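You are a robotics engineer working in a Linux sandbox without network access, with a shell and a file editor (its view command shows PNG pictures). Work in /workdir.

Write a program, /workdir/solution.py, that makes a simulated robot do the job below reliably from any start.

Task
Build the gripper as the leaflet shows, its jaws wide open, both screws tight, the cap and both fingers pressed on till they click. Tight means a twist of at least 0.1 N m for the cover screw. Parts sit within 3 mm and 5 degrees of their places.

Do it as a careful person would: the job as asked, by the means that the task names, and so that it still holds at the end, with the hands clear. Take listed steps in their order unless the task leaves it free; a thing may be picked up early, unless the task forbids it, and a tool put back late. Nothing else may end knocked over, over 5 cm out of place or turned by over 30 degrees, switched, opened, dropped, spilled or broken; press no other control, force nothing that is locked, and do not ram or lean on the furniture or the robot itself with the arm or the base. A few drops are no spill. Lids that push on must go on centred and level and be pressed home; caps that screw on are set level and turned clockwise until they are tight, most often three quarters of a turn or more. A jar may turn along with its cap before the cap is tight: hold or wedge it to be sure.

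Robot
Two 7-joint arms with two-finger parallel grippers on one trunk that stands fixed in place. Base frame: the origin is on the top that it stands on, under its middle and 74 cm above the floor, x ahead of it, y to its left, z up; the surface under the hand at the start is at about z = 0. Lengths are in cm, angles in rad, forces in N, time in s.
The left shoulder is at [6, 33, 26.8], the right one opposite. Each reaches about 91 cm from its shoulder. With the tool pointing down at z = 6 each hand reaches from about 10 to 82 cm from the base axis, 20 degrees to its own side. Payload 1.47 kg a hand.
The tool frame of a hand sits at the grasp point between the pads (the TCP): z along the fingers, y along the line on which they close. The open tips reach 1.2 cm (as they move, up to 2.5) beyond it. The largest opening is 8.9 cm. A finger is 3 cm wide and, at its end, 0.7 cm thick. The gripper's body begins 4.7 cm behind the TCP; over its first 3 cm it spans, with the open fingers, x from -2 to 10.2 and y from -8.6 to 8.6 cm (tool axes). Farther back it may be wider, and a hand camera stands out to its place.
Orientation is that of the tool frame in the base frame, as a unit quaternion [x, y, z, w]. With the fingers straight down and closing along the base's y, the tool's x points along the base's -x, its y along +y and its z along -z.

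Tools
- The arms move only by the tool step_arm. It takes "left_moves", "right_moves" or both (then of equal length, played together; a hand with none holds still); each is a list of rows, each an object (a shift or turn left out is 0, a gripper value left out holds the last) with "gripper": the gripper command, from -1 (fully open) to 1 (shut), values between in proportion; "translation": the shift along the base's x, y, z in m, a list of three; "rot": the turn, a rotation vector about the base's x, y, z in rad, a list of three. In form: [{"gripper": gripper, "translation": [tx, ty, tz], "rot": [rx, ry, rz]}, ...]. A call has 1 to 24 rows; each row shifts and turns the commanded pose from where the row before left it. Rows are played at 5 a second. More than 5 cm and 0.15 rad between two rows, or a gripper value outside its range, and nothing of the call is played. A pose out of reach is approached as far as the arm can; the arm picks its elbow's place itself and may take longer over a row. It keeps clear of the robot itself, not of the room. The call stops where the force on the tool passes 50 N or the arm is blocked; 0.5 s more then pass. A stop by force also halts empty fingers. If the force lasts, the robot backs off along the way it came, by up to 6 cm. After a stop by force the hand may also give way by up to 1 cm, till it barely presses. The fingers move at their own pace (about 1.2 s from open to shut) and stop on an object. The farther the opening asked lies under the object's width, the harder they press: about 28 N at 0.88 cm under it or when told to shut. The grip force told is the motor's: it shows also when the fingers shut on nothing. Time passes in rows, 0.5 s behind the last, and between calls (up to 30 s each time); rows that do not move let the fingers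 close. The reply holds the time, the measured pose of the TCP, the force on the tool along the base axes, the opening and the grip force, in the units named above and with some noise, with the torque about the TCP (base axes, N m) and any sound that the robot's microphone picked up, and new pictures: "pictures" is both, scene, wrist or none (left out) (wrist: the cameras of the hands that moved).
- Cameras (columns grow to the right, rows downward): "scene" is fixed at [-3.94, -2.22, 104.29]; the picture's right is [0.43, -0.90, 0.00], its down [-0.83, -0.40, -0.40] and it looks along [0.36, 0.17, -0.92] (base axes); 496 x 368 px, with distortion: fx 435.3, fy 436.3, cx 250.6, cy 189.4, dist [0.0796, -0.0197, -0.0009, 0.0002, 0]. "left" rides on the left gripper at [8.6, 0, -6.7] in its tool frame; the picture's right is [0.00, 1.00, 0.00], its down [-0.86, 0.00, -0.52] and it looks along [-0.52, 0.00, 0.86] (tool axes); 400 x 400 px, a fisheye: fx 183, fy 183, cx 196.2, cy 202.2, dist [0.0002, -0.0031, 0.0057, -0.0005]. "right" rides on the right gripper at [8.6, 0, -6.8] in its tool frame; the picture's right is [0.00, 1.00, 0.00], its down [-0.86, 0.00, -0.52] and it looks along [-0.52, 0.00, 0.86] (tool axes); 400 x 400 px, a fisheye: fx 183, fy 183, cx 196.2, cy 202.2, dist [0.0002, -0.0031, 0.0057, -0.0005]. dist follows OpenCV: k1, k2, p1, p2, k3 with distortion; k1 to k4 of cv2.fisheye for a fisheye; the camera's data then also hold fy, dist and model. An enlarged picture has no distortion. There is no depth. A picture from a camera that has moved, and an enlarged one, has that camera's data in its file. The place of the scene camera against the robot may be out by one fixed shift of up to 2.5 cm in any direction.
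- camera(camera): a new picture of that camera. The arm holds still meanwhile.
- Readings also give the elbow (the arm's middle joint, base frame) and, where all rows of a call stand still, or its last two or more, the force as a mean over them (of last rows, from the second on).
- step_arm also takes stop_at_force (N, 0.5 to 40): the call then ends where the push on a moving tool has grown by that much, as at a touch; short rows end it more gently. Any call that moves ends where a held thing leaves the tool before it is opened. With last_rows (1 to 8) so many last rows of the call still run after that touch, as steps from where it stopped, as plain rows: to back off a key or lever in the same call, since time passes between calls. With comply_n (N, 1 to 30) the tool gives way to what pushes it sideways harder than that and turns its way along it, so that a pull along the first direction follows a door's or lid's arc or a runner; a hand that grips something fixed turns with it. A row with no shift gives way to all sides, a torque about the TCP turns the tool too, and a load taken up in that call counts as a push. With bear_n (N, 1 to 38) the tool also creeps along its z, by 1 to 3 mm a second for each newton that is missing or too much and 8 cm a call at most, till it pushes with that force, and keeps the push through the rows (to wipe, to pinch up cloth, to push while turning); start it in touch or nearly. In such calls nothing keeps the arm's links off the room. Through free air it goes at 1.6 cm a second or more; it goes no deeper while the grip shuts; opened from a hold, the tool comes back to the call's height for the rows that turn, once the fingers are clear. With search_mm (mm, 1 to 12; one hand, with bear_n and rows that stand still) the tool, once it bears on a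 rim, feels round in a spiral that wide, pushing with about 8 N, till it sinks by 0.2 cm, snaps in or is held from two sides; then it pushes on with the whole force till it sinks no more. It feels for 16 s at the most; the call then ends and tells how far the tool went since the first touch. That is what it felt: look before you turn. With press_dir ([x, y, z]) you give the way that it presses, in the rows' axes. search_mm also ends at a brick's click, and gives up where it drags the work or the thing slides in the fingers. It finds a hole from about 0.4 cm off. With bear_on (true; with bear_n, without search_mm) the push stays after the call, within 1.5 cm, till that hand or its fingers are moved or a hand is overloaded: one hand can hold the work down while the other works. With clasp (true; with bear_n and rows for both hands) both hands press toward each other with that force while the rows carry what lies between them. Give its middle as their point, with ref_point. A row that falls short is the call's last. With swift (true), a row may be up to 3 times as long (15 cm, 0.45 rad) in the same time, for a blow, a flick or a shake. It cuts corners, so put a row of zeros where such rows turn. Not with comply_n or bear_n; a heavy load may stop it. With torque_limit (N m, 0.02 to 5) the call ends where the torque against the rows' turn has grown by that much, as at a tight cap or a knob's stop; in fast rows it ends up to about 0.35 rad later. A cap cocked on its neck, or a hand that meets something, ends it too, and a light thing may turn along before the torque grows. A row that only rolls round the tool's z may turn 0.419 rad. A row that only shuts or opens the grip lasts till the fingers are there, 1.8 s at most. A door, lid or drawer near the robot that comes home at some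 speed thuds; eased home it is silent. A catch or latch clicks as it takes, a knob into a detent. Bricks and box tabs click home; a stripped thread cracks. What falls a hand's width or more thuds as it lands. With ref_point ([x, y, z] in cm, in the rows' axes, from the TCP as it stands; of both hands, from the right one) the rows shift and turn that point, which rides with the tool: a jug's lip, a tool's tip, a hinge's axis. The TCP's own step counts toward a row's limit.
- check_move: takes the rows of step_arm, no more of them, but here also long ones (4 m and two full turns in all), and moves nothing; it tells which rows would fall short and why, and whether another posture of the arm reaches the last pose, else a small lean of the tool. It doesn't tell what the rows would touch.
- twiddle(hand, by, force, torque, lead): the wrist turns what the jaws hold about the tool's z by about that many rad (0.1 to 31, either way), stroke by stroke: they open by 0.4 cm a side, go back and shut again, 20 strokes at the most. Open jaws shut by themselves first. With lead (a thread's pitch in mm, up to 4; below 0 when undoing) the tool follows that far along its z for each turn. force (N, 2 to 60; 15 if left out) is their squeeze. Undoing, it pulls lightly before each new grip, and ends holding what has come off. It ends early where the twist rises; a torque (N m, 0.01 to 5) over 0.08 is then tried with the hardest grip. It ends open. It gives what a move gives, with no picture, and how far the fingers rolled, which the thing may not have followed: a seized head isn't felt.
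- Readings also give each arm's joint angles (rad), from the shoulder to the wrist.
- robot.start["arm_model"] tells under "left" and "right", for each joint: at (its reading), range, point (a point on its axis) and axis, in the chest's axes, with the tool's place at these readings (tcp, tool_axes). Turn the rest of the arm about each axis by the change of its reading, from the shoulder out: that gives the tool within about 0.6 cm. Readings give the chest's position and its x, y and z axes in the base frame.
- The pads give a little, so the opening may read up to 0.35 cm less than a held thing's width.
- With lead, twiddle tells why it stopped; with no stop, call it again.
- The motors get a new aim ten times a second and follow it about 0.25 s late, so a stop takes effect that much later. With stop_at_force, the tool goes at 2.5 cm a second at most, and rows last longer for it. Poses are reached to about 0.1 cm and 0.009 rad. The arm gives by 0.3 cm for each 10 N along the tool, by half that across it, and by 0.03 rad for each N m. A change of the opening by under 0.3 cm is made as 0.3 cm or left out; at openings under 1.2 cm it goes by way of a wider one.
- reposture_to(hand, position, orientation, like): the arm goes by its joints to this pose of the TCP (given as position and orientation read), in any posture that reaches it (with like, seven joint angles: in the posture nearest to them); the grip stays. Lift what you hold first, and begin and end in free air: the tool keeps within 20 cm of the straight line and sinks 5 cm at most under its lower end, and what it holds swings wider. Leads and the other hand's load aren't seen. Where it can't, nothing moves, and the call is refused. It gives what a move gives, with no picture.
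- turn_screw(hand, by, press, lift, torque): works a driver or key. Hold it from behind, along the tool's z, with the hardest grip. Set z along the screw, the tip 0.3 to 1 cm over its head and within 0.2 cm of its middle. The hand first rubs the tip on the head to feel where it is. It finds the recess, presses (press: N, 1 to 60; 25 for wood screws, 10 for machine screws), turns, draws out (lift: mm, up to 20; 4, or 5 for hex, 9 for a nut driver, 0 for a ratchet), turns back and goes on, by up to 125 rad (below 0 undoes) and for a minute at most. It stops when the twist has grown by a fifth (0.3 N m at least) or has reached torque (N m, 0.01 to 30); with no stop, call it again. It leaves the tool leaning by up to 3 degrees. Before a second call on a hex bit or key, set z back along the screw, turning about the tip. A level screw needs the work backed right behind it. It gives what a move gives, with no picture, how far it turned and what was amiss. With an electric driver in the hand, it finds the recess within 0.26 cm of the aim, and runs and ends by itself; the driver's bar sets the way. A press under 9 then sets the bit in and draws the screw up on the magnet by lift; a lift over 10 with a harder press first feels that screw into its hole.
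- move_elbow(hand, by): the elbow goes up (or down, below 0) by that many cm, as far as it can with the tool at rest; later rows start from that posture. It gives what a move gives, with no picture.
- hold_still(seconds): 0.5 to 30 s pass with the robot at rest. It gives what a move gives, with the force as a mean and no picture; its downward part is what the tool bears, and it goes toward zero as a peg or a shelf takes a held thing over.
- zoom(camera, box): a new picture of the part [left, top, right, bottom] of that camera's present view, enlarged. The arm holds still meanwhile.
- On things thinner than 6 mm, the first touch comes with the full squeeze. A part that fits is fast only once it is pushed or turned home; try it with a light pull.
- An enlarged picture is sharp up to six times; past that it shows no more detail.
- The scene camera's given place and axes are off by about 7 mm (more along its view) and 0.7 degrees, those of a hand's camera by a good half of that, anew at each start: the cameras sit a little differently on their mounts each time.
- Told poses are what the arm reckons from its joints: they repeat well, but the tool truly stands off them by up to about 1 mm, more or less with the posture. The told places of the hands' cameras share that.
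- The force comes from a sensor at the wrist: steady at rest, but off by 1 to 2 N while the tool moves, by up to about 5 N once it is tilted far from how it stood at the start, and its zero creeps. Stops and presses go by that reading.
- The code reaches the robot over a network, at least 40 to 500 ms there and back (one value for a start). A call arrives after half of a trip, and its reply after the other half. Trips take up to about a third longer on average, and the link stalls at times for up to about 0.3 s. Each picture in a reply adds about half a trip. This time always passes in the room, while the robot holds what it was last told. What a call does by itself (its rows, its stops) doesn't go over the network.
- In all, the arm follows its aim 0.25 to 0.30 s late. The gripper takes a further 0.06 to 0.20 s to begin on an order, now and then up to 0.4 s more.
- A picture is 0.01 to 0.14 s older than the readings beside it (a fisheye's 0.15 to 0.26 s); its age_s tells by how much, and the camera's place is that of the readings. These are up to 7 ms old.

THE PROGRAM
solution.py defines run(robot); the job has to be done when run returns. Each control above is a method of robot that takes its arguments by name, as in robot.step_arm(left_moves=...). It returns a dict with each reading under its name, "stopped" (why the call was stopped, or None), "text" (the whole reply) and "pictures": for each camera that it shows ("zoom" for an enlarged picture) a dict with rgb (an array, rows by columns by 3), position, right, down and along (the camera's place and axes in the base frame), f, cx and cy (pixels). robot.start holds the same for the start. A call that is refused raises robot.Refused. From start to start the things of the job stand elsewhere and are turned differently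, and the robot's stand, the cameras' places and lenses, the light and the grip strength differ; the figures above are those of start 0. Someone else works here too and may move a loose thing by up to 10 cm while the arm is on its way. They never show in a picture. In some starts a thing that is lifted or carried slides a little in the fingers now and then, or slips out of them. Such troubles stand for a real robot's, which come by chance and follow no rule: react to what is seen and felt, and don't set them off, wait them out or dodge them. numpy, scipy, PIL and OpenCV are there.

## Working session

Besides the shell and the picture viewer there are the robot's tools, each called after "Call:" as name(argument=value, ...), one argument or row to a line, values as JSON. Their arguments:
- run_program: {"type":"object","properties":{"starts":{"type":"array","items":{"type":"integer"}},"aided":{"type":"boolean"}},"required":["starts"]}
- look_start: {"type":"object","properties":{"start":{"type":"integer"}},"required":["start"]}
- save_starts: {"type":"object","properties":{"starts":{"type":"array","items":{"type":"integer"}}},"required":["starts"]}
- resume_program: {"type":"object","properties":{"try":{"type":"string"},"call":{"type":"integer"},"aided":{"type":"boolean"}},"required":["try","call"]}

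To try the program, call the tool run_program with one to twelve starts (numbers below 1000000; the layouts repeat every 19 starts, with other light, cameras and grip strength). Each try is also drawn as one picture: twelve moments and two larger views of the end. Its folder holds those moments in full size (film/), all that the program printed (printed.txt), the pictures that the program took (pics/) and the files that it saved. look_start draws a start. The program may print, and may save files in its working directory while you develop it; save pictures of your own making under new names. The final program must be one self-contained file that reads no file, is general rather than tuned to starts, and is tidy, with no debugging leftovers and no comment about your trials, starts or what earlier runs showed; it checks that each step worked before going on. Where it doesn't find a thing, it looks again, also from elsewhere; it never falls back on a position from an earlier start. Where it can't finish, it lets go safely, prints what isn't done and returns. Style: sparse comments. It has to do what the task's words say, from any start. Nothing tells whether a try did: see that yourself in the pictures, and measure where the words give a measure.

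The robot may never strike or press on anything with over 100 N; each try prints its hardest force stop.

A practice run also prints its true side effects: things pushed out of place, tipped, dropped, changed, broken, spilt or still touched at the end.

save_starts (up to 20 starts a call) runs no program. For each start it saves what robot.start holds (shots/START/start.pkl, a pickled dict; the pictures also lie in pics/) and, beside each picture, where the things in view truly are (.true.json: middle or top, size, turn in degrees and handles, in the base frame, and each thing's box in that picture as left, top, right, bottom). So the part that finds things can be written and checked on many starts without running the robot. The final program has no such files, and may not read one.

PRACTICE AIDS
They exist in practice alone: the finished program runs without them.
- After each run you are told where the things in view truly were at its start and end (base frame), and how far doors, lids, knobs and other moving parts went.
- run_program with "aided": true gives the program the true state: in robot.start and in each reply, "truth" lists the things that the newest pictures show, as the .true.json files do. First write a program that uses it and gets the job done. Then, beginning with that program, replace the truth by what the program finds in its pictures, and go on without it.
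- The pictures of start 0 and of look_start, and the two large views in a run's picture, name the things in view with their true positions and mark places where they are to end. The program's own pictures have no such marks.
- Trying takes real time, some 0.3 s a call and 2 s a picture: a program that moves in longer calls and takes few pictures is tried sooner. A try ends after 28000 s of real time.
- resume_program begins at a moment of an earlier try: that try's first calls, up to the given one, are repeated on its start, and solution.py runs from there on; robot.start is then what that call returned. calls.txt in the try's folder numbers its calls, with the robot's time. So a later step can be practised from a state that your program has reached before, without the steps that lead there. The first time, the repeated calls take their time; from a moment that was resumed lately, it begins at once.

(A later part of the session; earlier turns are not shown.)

View /workdir/v/last.png

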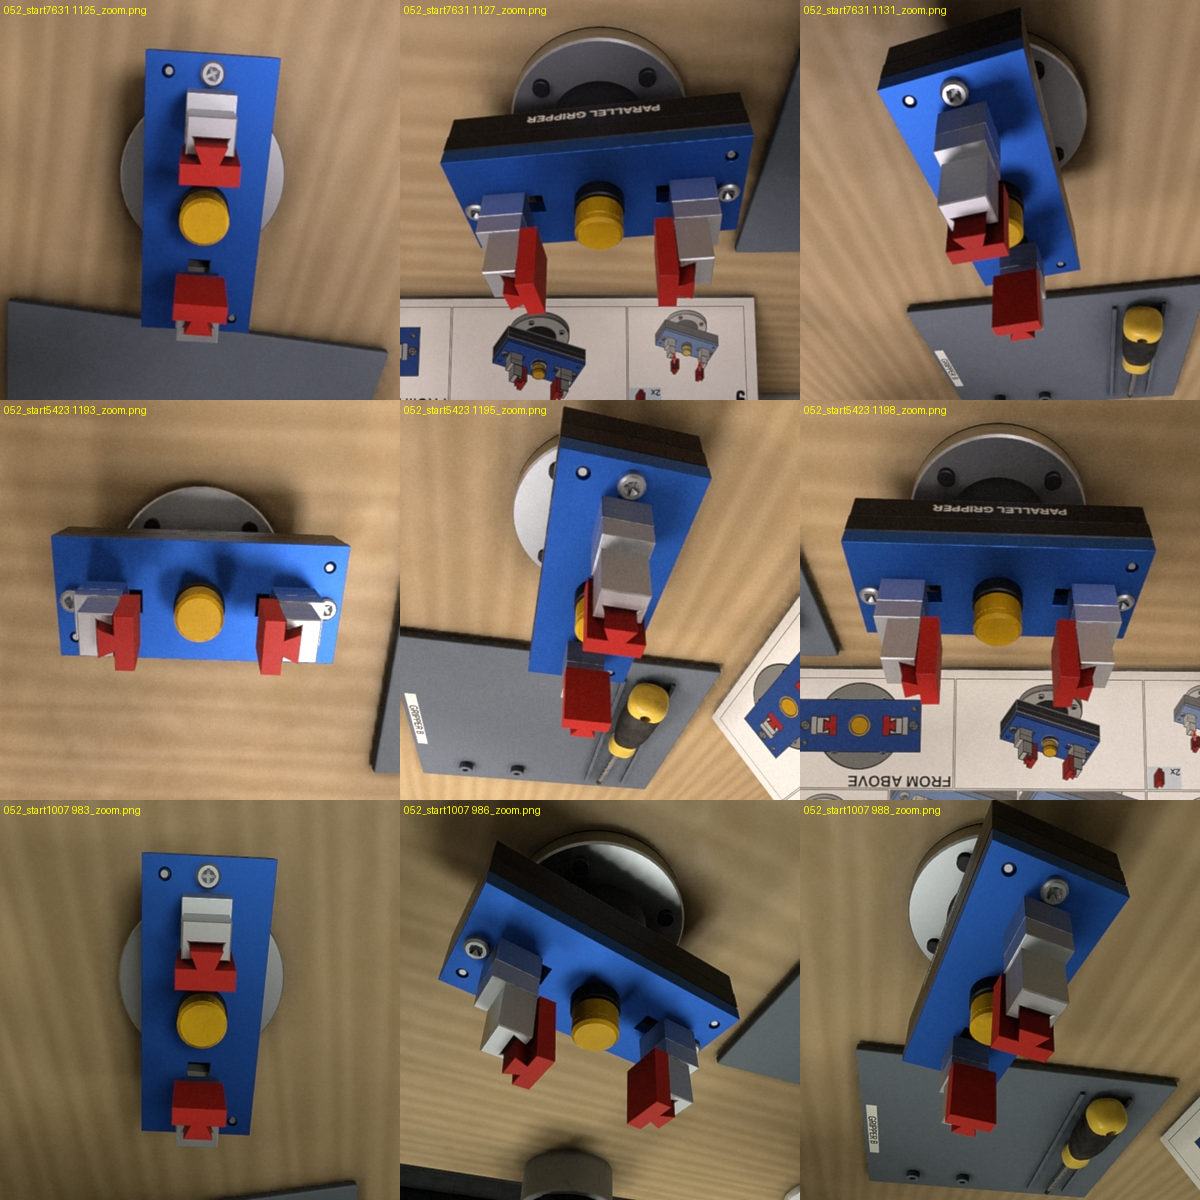

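Call:
run_program(
  starts=[20905,41807,62709,83611,104513,209015,323017,437003,551010,665008,779002,893012],
)

```text
start 20905: the simulator could not run this start; take another

start 41807: the program ran to its end; ended at 2269 s after 1032 calls; force stops 0; side effects: none; picture: runs/053_start41807/film.png
truly, at the start (base frame, cm): gripper body middle [35.2, 6.5, 4.4], turned -77.0 degrees; toothed slide middle [27.3, 43.4, 2.6], turned -90.0 degrees; red finger pad middle [36.2, 32.2, 2.5], turned -171.0 degrees; toothed slide middle [34.7, 52.1, 2.3], turned 101.0 degrees; red finger pad middle [49.1, 13.2, 1.6], turned -116.0 degrees; brass pinion middle [21.6, -0.3, 1.3], turned -108.0 degrees; blue slotted cover middle [33.4, -13.2, 1.3], turned -89.0 degrees; flanged bush middle [24.8, 18.5, 0.8], turned -21.0 degrees; gripper finger middle [47.5, 19.9, 1.0], turned -62.0 degrees; gripper finger middle [23.7, 9.7, 1.0], turned 33.0 degrees; yellow shaft cap middle [56.1, -25.1, 0.7], turned -60.0 degrees; cover screw middle [26.0, -5.4, 1.3], turned 95.0 degrees; cover screw middle [18.3, -8.0, 0.4], turned 78.0 degrees; cross screwdriver middle [42.5, -16.1, 2.4], turned -89.0 degrees; cover board middle [35.0, -16.2, 0.9], turned -89.0 degrees; gripper leaflet middle [63.1, 8.3, 13.3], turned -90.0 degrees
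truly, at the end (base frame, cm): gripper body middle [35.3, 6.5, 4.4], turned -77.0 degrees; toothed slide middle [34.8, 8.3, 6.7], turned -77.0 degrees; red finger pad middle [34.5, 9.6, 11.0], turned -77.0 degrees; toothed slide middle [35.6, 4.7, 6.7], turned 103.0 degrees; red finger pad middle [36.0, 3.4, 10.9], turned 103.0 degrees; brass pinion middle [35.3, 6.5, 6.3], turned -74.0 degrees; blue slotted cover middle [35.2, 6.5, 6.5], turned -77.0 degrees; flanged bush middle [35.3, 6.5, 6.9], turned -132.0 degrees; gripper finger middle [34.2, 10.7, 9.3], turned -76.0 degrees; gripper finger middle [36.2, 2.3, 9.3], turned 103.0 degrees; yellow shaft cap middle [35.3, 6.5, 8.5], turned -47.0 degrees; cover screw middle [36.6, 0.6, 6.5], turned -80.0 degrees; cover screw middle [33.9, 12.3, 6.5], turned 61.0 degrees
While putting a slide in: a thing left the jaws.
While putting a finger in: the finger had to be laid down first.
While putting a pad in: a thing left the jaws.
The gripper is built.

start 62709: the program ran to its end; ended at 2284 s after 953 calls; force stops 0; side effects: none; picture: runs/053_start62709/film.png
truly, at the start (base frame, cm): gripper body middle [34.0, 0.3, 4.4], turned -97.0 degrees; toothed slide middle [28.0, 29.2, 2.6], turned -88.0 degrees; red finger pad middle [33.7, 31.2, 2.5], turned 162.0 degrees; toothed slide middle [22.4, 8.1, 1.7], turned 54.0 degrees; red finger pad middle [31.9, -10.1, 1.6], turned -140.0 degrees; brass pinion middle [26.8, -44.6, 1.3], turned -144.0 degrees; blue slotted cover middle [35.3, -23.5, 1.3], turned -90.0 degrees; flanged bush middle [13.2, -14.2, 0.8], turned -165.0 degrees; gripper finger middle [44.9, 7.5, 1.0], turned -92.0 degrees; gripper finger middle [20.4,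 33.0, 1.0], turned -95.0 degrees; yellow shaft cap middle [47.6, -7.1, 0.7], turned -61.0 degrees; cover screw middle [26.2, -1.2, 0.4], turned 6.0 degrees; cover screw middle [23.2, -10.5, 0.4], turned -137.0 degrees; cross screwdriver middle [44.3, -26.5, 2.4], turned -90.0 degrees; cover board middle [36.8, -26.5, 0.9], turned -90.0 degrees; gripper leaflet middle [61.5, 0.4, 13.3], turned -90.0 degrees
truly, at the end (base frame, cm): gripper body middle [34.0, 0.3, 4.4], turned -97.0 degrees; toothed slide middle [33.8, -1.5, 6.7], turned 83.0 degrees; red finger pad middle [33.6, -2.9, 10.9], turned 82.0 degrees; toothed slide middle [34.3, 2.1, 6.7], turned -97.0 degrees; red finger pad middle [34.4, 3.5, 10.9], turned -97.0 degrees; blue slotted cover middle [34.0, 0.3, 6.5], turned 83.0 degrees; flanged bush middle [34.0, 0.3, 6.9], turned 87.0 degrees; gripper finger middle [34.6, 4.6, 9.3], turned -97.0 degrees; gripper finger middle [33.5, -4.0, 9.3], turned 82.0 degrees; yellow shaft cap middle [34.0, 0.3, 8.5], turned 179.0 degrees; cover screw middle [33.3, -5.7, 6.5], turned -89.0 degrees; cover screw middle [34.8, 6.2, 6.5], turned 37.0 degrees
The gripper is built.

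start 83611: the program ran to its end; ended at 2360 s after 994 calls; force stops 0; side effects: none; picture: runs/053_start83611/film.png
truly, at the start (base frame, cm): gripper body middle [31.8, 8.9, 4.4], turned -116.0 degrees; toothed slide middle [29.2, 38.4, 2.6], turned -93.0 degrees; red finger pad middle [49.5, 8.3, 1.6], turned -84.0 degrees; toothed slide middle [28.8, 47.2, 2.0], turned 17.0 degrees; red finger pad middle [29.2, 23.4, 2.5], turned 78.0 degrees; brass pinion middle [21.5, -37.3, 1.3], turned 140.0 degrees; blue slotted cover middle [35.3, -18.5, 1.3], turned -90.0 degrees; flanged bush middle [17.2, -1.6, 0.8], turned -167.0 degrees; gripper finger middle [42.6, 43.7, 1.9], turned 10.0 degrees; gripper finger middle [34.5, -5.4, 1.0], turned 71.0 degrees; yellow shaft cap middle [39.7, -32.7, 1.6], turned 15.0 degrees; cover screw middle [28.0, -6.8, 0.4], turned -65.0 degrees; cover screw middle [35.1, -40.5, 0.4], turned -33.0 degrees; cross screwdriver middle [44.3, -21.5, 2.4], turned -90.0 degrees; cover board middle [36.8, -21.5, 0.9], turned -90.0 degrees; jaw board middle [35.9, 32.5, 0.5], turned -93.0 degrees
truly, at the end (base frame, cm): gripper body middle [31.9, 8.9, 4.4], turned -116.0 degrees; toothed slide middle [31.1, 7.3, 6.7], turned 63.0 degrees; red finger pad middle [33.3, 11.7, 10.9], turned -117.0 degrees; toothed slide middle [32.6, 10.5, 6.7], turned -117.0 degrees; red finger pad middle [30.5, 6.1, 10.9], turned 63.0 degrees; brass pinion middle [31.9, 8.9, 6.3], turned 174.0 degrees; blue slotted cover middle [31.9, 8.9, 6.5], turned 64.0 degrees; flanged bush middle [31.9, 8.9, 6.9], turned -56.0 degrees; gripper finger middle [30.0, 5.1, 9.3], turned 63.0 degrees; gripper finger middle [33.8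, 12.7, 9.3], turned -117.0 degrees; yellow shaft cap middle [31.9, 8.9, 8.5], turned -72.0 degrees; cover screw middle [34.5, 14.3, 6.5], turned 33.0 degrees; cover screw middle [29.2, 3.6, 6.5], turned -105.0 degrees
While putting a finger in: the finger had to be laid down first.
While putting a finger in: the finger has shifted in the jaws.
The gripper is built.

start 104513: the program ran to its end; ended at 2255 s after 965 calls; force stops 0; side effects: none; picture: runs/053_start104513/film.png
truly, at the start (base frame, cm): gripper body middle [37.6, 16.7, 4.4], turned -96.0 degrees; toothed slide middle [29.8, 47.0, 2.6], turned -90.0 degrees; red finger pad middle [42.7, 40.5, 2.5], turned -40.0 degrees; toothed slide middle [50.4, 49.9, 2.5], turned 130.0 degrees; red finger pad middle [57.5, 49.6, 1.6], turned 4.0 degrees; brass pinion middle [26.8, 12.8, 1.3], turned 113.0 degrees; blue slotted cover middle [33.9, -8.9, 1.3], turned -92.0 degrees; flanged bush middle [22.6, -17.1, 1.7], turned 42.0 degrees; gripper finger middle [20.1, 34.1, 1.0], turned 168.0 degrees; gripper finger middle [50.0, 29.8, 1.9], turned -34.0 degrees; yellow shaft cap middle [24.5, -11.6, 1.6], turned 69.0 degrees; cover screw middle [39.7, -6.5, 1.3], turned -4.0 degrees; cover screw middle [23.5, -0.8, 1.3], turned -128.0 degrees; cross screwdriver middle [42.8, -12.2, 2.4], turned -92.0 degrees; gripper leaflet middle [62.3, 15.0, 13.3], turned -90.0 degrees; jaw board middle [36.8, 41.5, 0.5], turned -90.0 degrees
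truly, at the end (base frame, cm): gripper body middle [37.5, 16.4, 4.4], turned -96.0 degrees; toothed slide middle [37.7, 18.2, 6.7], turned -96.0 degrees; red finger pad middle [37.1, 13.2, 10.9], turned 84.0 degrees; toothed slide middle [37.3, 14.6, 6.7], turned 84.0 degrees; red finger pad middle [37.8, 19.6, 10.9], turned -96.0 degrees; brass pinion middle [37.5, 16.4, 6.3], turned 157.0 degrees; blue slotted cover middle [37.5, 16.4, 6.5], turned 83.0 degrees; flanged bush middle [37.4, 16.4, 6.9], turned 100.0 degrees; gripper finger middle [37.0, 12.1, 9.3], turned 84.0 degrees; gripper finger middle [38.0, 20.7, 9.3], turned -96.0 degrees; yellow shaft cap middle [37.5, 16.4, 8.5], turned -9.0 degrees; cover screw middle [38.1, 22.4, 6.5], turned 80.0 degrees; cover screw middle [36.8, 10.4, 6.5], turned -74.0 degrees
While putting a finger in: the finger had to be laid down first.
While putting a finger in: the finger had to be laid down first.
The gripper is built.

start 209015: the program ran to its end; ended at 2079 s after 927 calls; force stops 0; side effects: none; picture: runs/053_start209015/film.png
truly, at the start (base frame, cm): gripper body middle [37.6, 12.4, 4.4], turned -77.0 degrees; toothed slide middle [29.8, 42.0, 2.6], turned -90.0 degrees; red finger pad middle [16.7, 42.9, 1.6], turned 100.0 degrees; toothed slide middle [32.7, 25.9, 2.4], turned 92.0 degrees; red finger pad middle [54.9, 38.6, 1.6], turned -1.0 degrees; brass pinion middle [31.2, -36.3, 1.3], turned -128.0 degrees; blue slotted cover middle [35.3, -13.5, 1.3], turned -90.0 degrees; flanged bush middle [19.8, -28.1, 0.8], turned -55.0 degrees; gripper finger middle [41.0, 51.8, 1.0], turned 177.0 degrees; gripper finger middle [25.6, 20.5, 1.0], turned -104.0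 degrees; yellow shaft cap middle [23.6, 11.3, 0.7], turned -105.0 degrees; cover screw middle [43.2, -36.2, 0.4], turned -113.0 degrees; cover screw middle [27.7, -7.3, 1.3], turned -80.0 degrees; gripper leaflet middle [62.5, 10.4, 13.3], turned -90.0 degrees; cross screwdriver middle [44.3, -16.5, 2.4], turned -90.0 degrees; jaw board middle [36.8, 36.5, 0.5], turned -90.0 degrees
truly, at the end (base frame, cm): gripper body middle [37.7, 12.5, 4.4], turned -77.0 degrees; toothed slide middle [38.1, 10.7, 6.7], turned 103.0 degrees; red finger pad middle [37.0, 15.5, 10.9], turned -77.0 degrees; toothed slide middle [37.3, 14.2, 6.7], turned -77.0 degrees; red finger pad middle [38.4, 9.3, 10.9], turned 103.0 degrees; brass pinion middle [37.7, 12.5, 6.3], turned 105.0 degrees; blue slotted cover middle [37.7, 12.5, 6.5], turned -77.0 degrees; flanged bush middle [37.7, 12.5, 6.9], turned -72.0 degrees; gripper finger middle [38.7, 8.2, 9.3], turned 103.0 degrees; gripper finger middle [36.7, 16.6, 9.3], turned -77.0 degrees; yellow shaft cap middle [37.7, 12.5, 8.5], turned 93.0 degrees; cover screw middle [36.3, 18.3, 6.5], turned 42.0 degrees; cover screw middle [39.0, 6.6, 6.5], turned -69.0 degrees
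While putting a screw in: the screw had to be laid down first.
The gripper is built.

start 323017: the program ran to its end; ended at 2437 s after 1010 calls; force stops 0; side effects: none; picture: runs/053_start323017/film.png
truly, at the start (base frame, cm): gripper body middle [32.1, 3.2, 4.4], turned -95.0 degrees; toothed slide middle [27.2, 33.1, 2.6], turned -92.0 degrees; red finger pad middle [46.4, 36.4, 2.5], turned 108.0 degrees; toothed slide middle [22.0, -8.9, 1.7], turned 101.0 degrees; red finger pad middle [29.7, 17.6, 2.5], turned 175.0 degrees; brass pinion middle [29.7, -8.5, 1.3], turned 91.0 degrees; blue slotted cover middle [35.3, -23.5, 1.3], turned -90.0 degrees; flanged bush middle [42.4, -10.2, 0.8], turned -107.0 degrees; gripper finger middle [50.2, 34.8, 1.0], turned -5.0 degrees; gripper finger middle [37.4, 19.8, 1.9], turned -55.0 degrees; yellow shaft cap middle [36.5, -13.7, 1.2], turned 66.0 degrees; cover screw middle [12.2, -41.8, 0.4], turned 79.0 degrees; cover screw middle [19.1, -16.5, 0.4], turned -140.0 degrees; cross screwdriver middle [44.3, -26.5, 2.4], turned -90.0 degrees; cover board middle [36.8, -26.5, 0.9], turned -90.0 degrees; jaw board middle [34.0, 27.4, 0.5], turned -92.0 degrees
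truly, at the end (base frame, cm): gripper body middle [32.1, 3.2, 4.4], turned -95.0 degrees; toothed slide middle [32.0, 1.5, 6.7], turned 85.0 degrees; red finger pad middle [32.4, 6.4, 11.0], turned -95.0 degrees; toothed slide middle [32.2, 5.1, 6.7], turned -95.0 degrees; red finger pad middle [31.8, 0.1, 10.9], turned 85.0 degrees; brass pinion middle [32.1, 3.2, 6.3], turned -93.0 degrees; blue slotted cover middle [32.1, 3.2, 6.5], turned 85.0 degrees; flanged bush middle [32.1, 3.2, 6.9], turned -133.0 degrees; gripper finger middle [31.7, -1.0, 9.3], turned 85.0 degrees; gripper finger middle [32.5, 7.6, 9.3], turned -95.0 degrees; yellow shaft cap middle [32.1, 3.2, 8.5], turned -154.0 degrees; cover screw middle [32.7, 9.2, 6.5], turned -40.0 degrees; cover screw middle [31.5, -2.8, 6.5], turned -84.0 degrees
While putting a slide in: the slide has moved.
While putting a screw in: no way to take the screw as it lay.
While putting a finger in: the finger had to be laid down first.
The gripper is built.

start 437003: the program ran to its end; ended at 2268 s after 1021 calls; force stops 0; side effects: none; picture: runs/053_start437003/film.png
truly, at the start (base frame, cm): gripper body middle [28.8, 5.0, 4.4], turned -90.0 degrees; toothed slide middle [21.4, 37.4, 2.6], turned -82.0 degrees; red finger pad middle [39.5, 15.5, 1.6], turned -43.0 degrees; toothed slide middle [39.3, 48.7, 2.4], turned -51.0 degrees; red finger pad middle [36.4, -5.2, 1.6], turned -35.0 degrees; brass pinion middle [40.1, 0.9, 1.3], turned -111.0 degrees; blue slotted cover middle [30.3, -18.5, 1.3], turned -90.0 degrees; flanged bush middle [16.3, -21.5, 0.8], turned -8.0 degrees; gripper finger middle [31.9, 24.9, 1.9], turned 162.0 degrees; gripper finger middle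 [14.1, 26.5, 1.0], turned -164.0 degrees; yellow shaft cap middle [26.5, -5.4, 0.7], turned -101.0 degrees; cover screw middle [36.0, -13.0, 1.3], turned 45.0 degrees; cover screw middle [19.0, -37.2, 0.4], turned -117.0 degrees; cross screwdriver middle [39.3, -21.5, 2.4], turned -90.0 degrees; gripper leaflet middle [56.8, 5.1, 13.3], turned -89.0 degrees; jaw board middle [29.1, 32.9, 0.5], turned -82.0 degrees
truly, at the end (base frame, cm): gripper body middle [28.8, 5.0, 4.4], turned -90.0 degrees; toothed slide middle [28.9, 6.9, 6.7], turned -90.0 degrees; red finger pad middle [28.9, 8.2, 11.0], turned -90.0 degrees; toothed slide middle [28.8, 3.2, 6.7], turned 90.0 degrees; red finger pad middle [28.8, 1.8, 10.9], turned 90.0 degrees; brass pinion middle [28.8, 5.0, 6.3], turned -53.0 degrees; blue slotted cover middle [28.9, 5.0, 6.5], turned -90.0 degrees; flanged bush middle [28.8, 5.0, 6.9], turned -37.0 degrees; gripper finger middle [28.9, 9.4, 9.3], turned -90.0 degrees; gripper finger middle [28.8, 0.7, 9.3], turned 89.0 degrees; yellow shaft cap middle [28.8, 5.0, 8.5], turned -111.0 degrees; cover screw middle [28.8, -1.0, 6.5], turned -99.0 degrees; cover screw middle [28.8, 11.0, 6.5], turned 23.0 degrees
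While putting a screw in: the screw had to be laid down first.
While putting a finger in: the finger had to be laid down first.
While putting a finger in: the finger had to be laid down first.
The gripper is built.

start 551010: the program ran to its end; ended at 2330 s after 992 calls; force stops 0; side effects: none; picture: runs/053_start551010/film.png
truly, at the start (base frame, cm): gripper body middle [30.4, -2.3, 4.4], turned -93.0 degrees; toothed slide middle [27.5, 32.5, 2.6], turned -89.0 degrees; red finger pad middle [13.8, 18.8, 1.6], turned 46.0 degrees; toothed slide middle [24.3, 45.9, 1.7], turned -67.0 degrees; red finger pad middle [39.6, 36.5, 2.5], turned -107.0 degrees; brass pinion middle [35.7, 8.4, 1.3], turned 86.0 degrees; blue slotted cover middle [35.6, -22.9, 1.3], turned -90.0 degrees; flanged bush middle [14.0, -41.6, 0.8], turned 16.0 degrees; gripper finger middle [25.7, 25.0, 1.9], turned -51.0 degrees; gripper finger middle [19.1, 18.9, 1.1], turned -169.0 degrees; yellow shaft cap middle [40.0, 0.6, 0.7], turned -131.0 degrees; cover screw middle [24.6, -46.4, 0.4], turned -147.0 degrees; cover screw middle [5.1, -17.1, 0.4], turned 158.0 degrees; jaw board middle [34.6, 27.1, 0.5], turned -89.0 degrees; cross screwdriver middle [44.6, -25.9, 2.4], turned -90.0 degrees; gripper leaflet middle [61.9, 3.5, 13.3], turned -90.0 degrees
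truly, at the end (base frame, cm): gripper body middle [30.4, -2.3, 4.4], turned -93.0 degrees; toothed slide middle [30.3, -4.2, 6.7], turned 87.0 degrees; red finger pad middle [30.6, 0.8, 10.9], turned -93.0 degrees; toothed slide middle [30.6, -0.5, 6.7], turned -93.0 degrees; red finger pad middle [30.3, -5.5, 10.9], turned 87.0 degrees; brass pinion middle [30.4, -2.3, 6.3], turned -128.0 degrees; blue slotted cover middle [30.4, -2.3, 6.5], turned -94.0 degrees; flanged bush middle [30.4, -2.4, 6.9], turned 87.0 degrees; gripper finger middle [30.7, 2.0, 9.3], turned -93.0 degrees; gripper finger middle [30.2, -6.7, 9.3], turned 87.0 degrees; yellow shaft cap middle [30.4, -2.3, 8.5], turned -98.0 degrees; cover screw middle [30.1, -8.3, 6.5], turned -82.0 degrees; cover screw middle [30.8, 3.6, 6.5], turned 57.0 degrees
While putting a screw in: no way to take the screw as it lay.
While putting a screw in: no way to take the screw as it lay.
While putting a finger in: the finger had to be laid down first.
The gripper is built.

start 665008: the simulator could not run this start; take another

start 779002: the program ran to its end; ended at 2661 s after 1022 calls; force stops 0; side effects: none; picture: runs/053_start779002/film.png
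truly, at the start (base frame, cm): gripper body middle [23.7, 8.4, 4.4], turned -92.0 degrees; toothed slide middle [20.0, 37.4, 2.6], turned -91.0 degrees; red finger pad middle [10.9, 10.1, 1.6], turned -5.0 degrees; toothed slide middle [19.0, 48.8, 1.7], turned -130.0 degrees; red finger pad middle [33.5, 13.7, 1.6], turned 63.0 degrees; brass pinion middle [29.0, -5.1, 1.3], turned -102.0 degrees; blue slotted cover middle [25.3, -18.5, 1.3], turned -90.0 degrees; flanged bush middle [34.2, 0.4, 0.8], turned 77.0 degrees; gripper finger middle [30.1, 25.7, 1.9], turned -126.0 degrees; gripper finger middle [39.7, 9.8, 1.0], turned -102.0 degrees; yellow shaft cap middle [12.2, -39.7, 0.7], turned -121.0 degrees; cover screw middle [22.2, -33.9, 0.8], turned -113.0 degrees; cover screw middle [22.3, -42.6, 0.4], turned -170.0 degrees; gripper leaflet middle [52.3, 5.0, 13.3], turned -90.0 degrees; jaw board middle [27.0, 31.9, 0.5], turned -91.0 degrees; cross screwdriver middle [34.3, -21.5, 2.4], turned -90.0 degrees
truly, at the end (base frame, cm): gripper body middle [23.7, 8.5, 4.4], turned -92.0 degrees; toothed slide middle [23.8, 10.2, 6.7], turned -92.0 degrees; red finger pad middle [23.9, 11.6, 10.9], turned -93.0 degrees; toothed slide middle [23.6, 6.6, 6.7], turned 88.0 degrees; red finger pad middle [23.6, 5.2, 10.9], turned 87.0 degrees; brass pinion middle [23.7, 8.4, 6.3], turned -19.0 degrees; blue slotted cover middle [23.7, 8.5, 6.5], turned 88.0 degrees; flanged bush middle [23.7, 8.5, 6.9], turned -74.0 degrees; gripper finger middle [23.9, 12.7, 9.3], turned -92.0 degrees; gripper finger middle [23.5, 4.1, 9.3], turned 87.0 degrees; yellow shaft cap middle [23.7, 8.5, 8.5], turned 38.0 degrees; cover screw middle [24.0, 14.5, 6.5], turned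 -159.0 degrees; cover screw middle [23.5, 2.5, 6.5], turned -118.0 degrees
While putting a pinion in: a thing left the jaws.
While putting a cap in: no way to take the cap as it lay.
While putting a finger in: the finger has moved.
The gripper is built.

start 893012: the program ran to its end; ended at 2626 s after 1198 calls; force stops 0; side effects: none; picture: runs/053_start893012/film.png
truly, at the start (base frame, cm): gripper body middle [35.5, 13.6, 4.4], turned -83.0 degrees; toothed slide middle [26.4, 40.9, 2.6], turned -89.0 degrees; red finger pad middle [39.1, 50.8, 1.6], turned -109.0 degrees; toothed slide middle [34.3, 29.1, 2.6], turned -167.0 degrees; red finger pad middle [20.8, 14.7, 1.6], turned -59.0 degrees; brass pinion middle [18.3, -30.0, 1.3], turned 99.0 degrees; blue slotted cover middle [35.3, -13.5, 1.3], turned -90.0 degrees; flanged bush middle [21.2, -20.2, 0.8], turned -76.0 degrees; gripper finger middle [33.9, 45.1, 1.9], turned 76.0 degrees; gripper finger middle [40.9, 27.9, 1.9], turned 93.0 degrees; yellow shaft cap middle [11.8, -6.1, 0.7], turned 26.0 degrees; cover screw middle [20.9, 7.0, 0.4], turned 91.0 degrees; cover screw middle [40.0, -33.7, 0.4], turned 67.0 degrees; cross screwdriver middle [44.3, -16.5, 2.4], turned -90.0 degrees; cover board middle [36.8, -16.5, 0.9], turned -90.0 degrees; jaw board middle [33.5, 35.6, 0.5], turned -89.0 degrees
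truly, at the end (base frame, cm): gripper body middle [35.6, 13.6, 4.4], turned -84.0 degrees; toothed slide middle [35.8, 11.9, 6.7], turned 96.0 degrees; red finger pad middle [35.3, 16.8, 10.9], turned -82.0 degrees; toothed slide middle [35.4, 15.4, 6.7], turned -83.0 degrees; red finger pad middle [36.0, 10.6, 10.9], turned 96.0 degrees; brass pinion middle [35.6, 13.7, 6.3], turned 28.0 degrees; blue slotted cover middle [35.6, 13.7, 6.5], turned -83.0 degrees; flanged bush middle [35.5, 13.7, 6.9], turned 1.0 degrees; gripper finger middle [36.1, 9.4, 9.3], turned 96.0 degrees; gripper finger middle [35.1, 17.9, 9.3], turned -83.0 degrees; yellow shaft cap middle [35.6, 13.6, 8.5], turned -19.0 degrees; cover screw middle [34.9, 19.6, 6.5], turned 81.0 degrees; cover screw middle [36.2, 7.7, 6.5], turned -66.0 degrees
While putting a pinion in: the pinion does not go in.
While putting a bush in: the bush had to be laid down first.
While putting a bush in: the bush had to be laid down first.
While putting a bush in: no clear way.
The gripper is built.
```

```bash
cd /workdir; ls -d runs/053_*; for s in 20905 665008; do echo == $s; ls runs/053_start$s 2>&1 | head; tail -3 runs/053_start$s/calls.txt 2>/dev/null; cat runs/053_start$s/printed.txt 2>/dev/null; done; md5sum solution.py final.py
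echo; for p in "left the jaws" "no grip" "has moved" "shifted\|askew" "does not sit\|does not go in" "no way to take" "no clear way\|fell short" "Not done\|Stopped" "gripper is built"; do echo "$p: $(cat runs/05[0-3]_*/printed.txt | grep -c "$p") in $(grep -l "$p" runs/05[0-3]_*/printed.txt | wc -l) runs"; done; grep -h "" runs/05[0-3]_*/printed.txt | sed 's/.*: //' | sed -E 's/(slide|pinion|cover|screwdriver|screw|bush|cap|finger|pad)/X/' | sort | uniq -c | sort -rn; free -m | head -2
```

```text
runs/053_start104513
runs/053_start209015
runs/053_start20905
runs/053_start323017
runs/053_start41807
runs/053_start437003
runs/053_start551010
runs/053_start62709
runs/053_start665008
runs/053_start779002
runs/053_start83611
runs/053_start893012
== 20905
pics
printed.txt
solution.py
== 665008
pics
printed.txt
solution.py
6c821ea5f3f0068b5026c3046e07682b  solution.py
6c821ea5f3f0068b5026c3046e07682b  final.py

left the jaws: 19 in 13 runs
no grip: 6 in 6 runs
has moved: 7 in 7 runs
shifted\|askew: 3 in 3 runs
does not sit\|does not go in: 4 in 4 runs
no way to take: 21 in 14 runs
no clear way\|fell short: 4 in 3 runs
Not done\|Stopped: 0 in 0 runs
gripper is built: 42 in 42 runs
     57 the X had to be laid down first.
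     42 The gripper is built.
     21 no way to take the X as it lay.
     19 a thing left the jaws.
      7 the X has moved.
      6 no grip on the X.
      3 the X does not sit in its place.
      3 no clear way.
      2 the X has shifted in the jaws.
      1 the X sits askew in the jaws.
      1 the X does not go in.
      1 fell short.
               total        used        free      shared  buff/cache   available
Mem:            3984         424        3245          13         595        3559
```

```bash
cd /workdir && md5sum solution.py final.py && wc -l solution.py && python3 -m py_compile solution.py && echo compiled && grep -nE "open\(|pickle|truth|imwrite|\.save\(|np\.load|import " solution.py
```

```text
6c821ea5f3f0068b5026c3046e07682b  solution.py
6c821ea5f3f0068b5026c3046e07682b  final.py
2499 solution.py
compiled
2:import collections
3:import copy
4:import itertools
6:import cv2
7:import numpy as np
8:from numpy.linalg import inv, norm
9:from scipy.spatial import ConvexHull
10:from scipy.spatial.transform import Rotation
```

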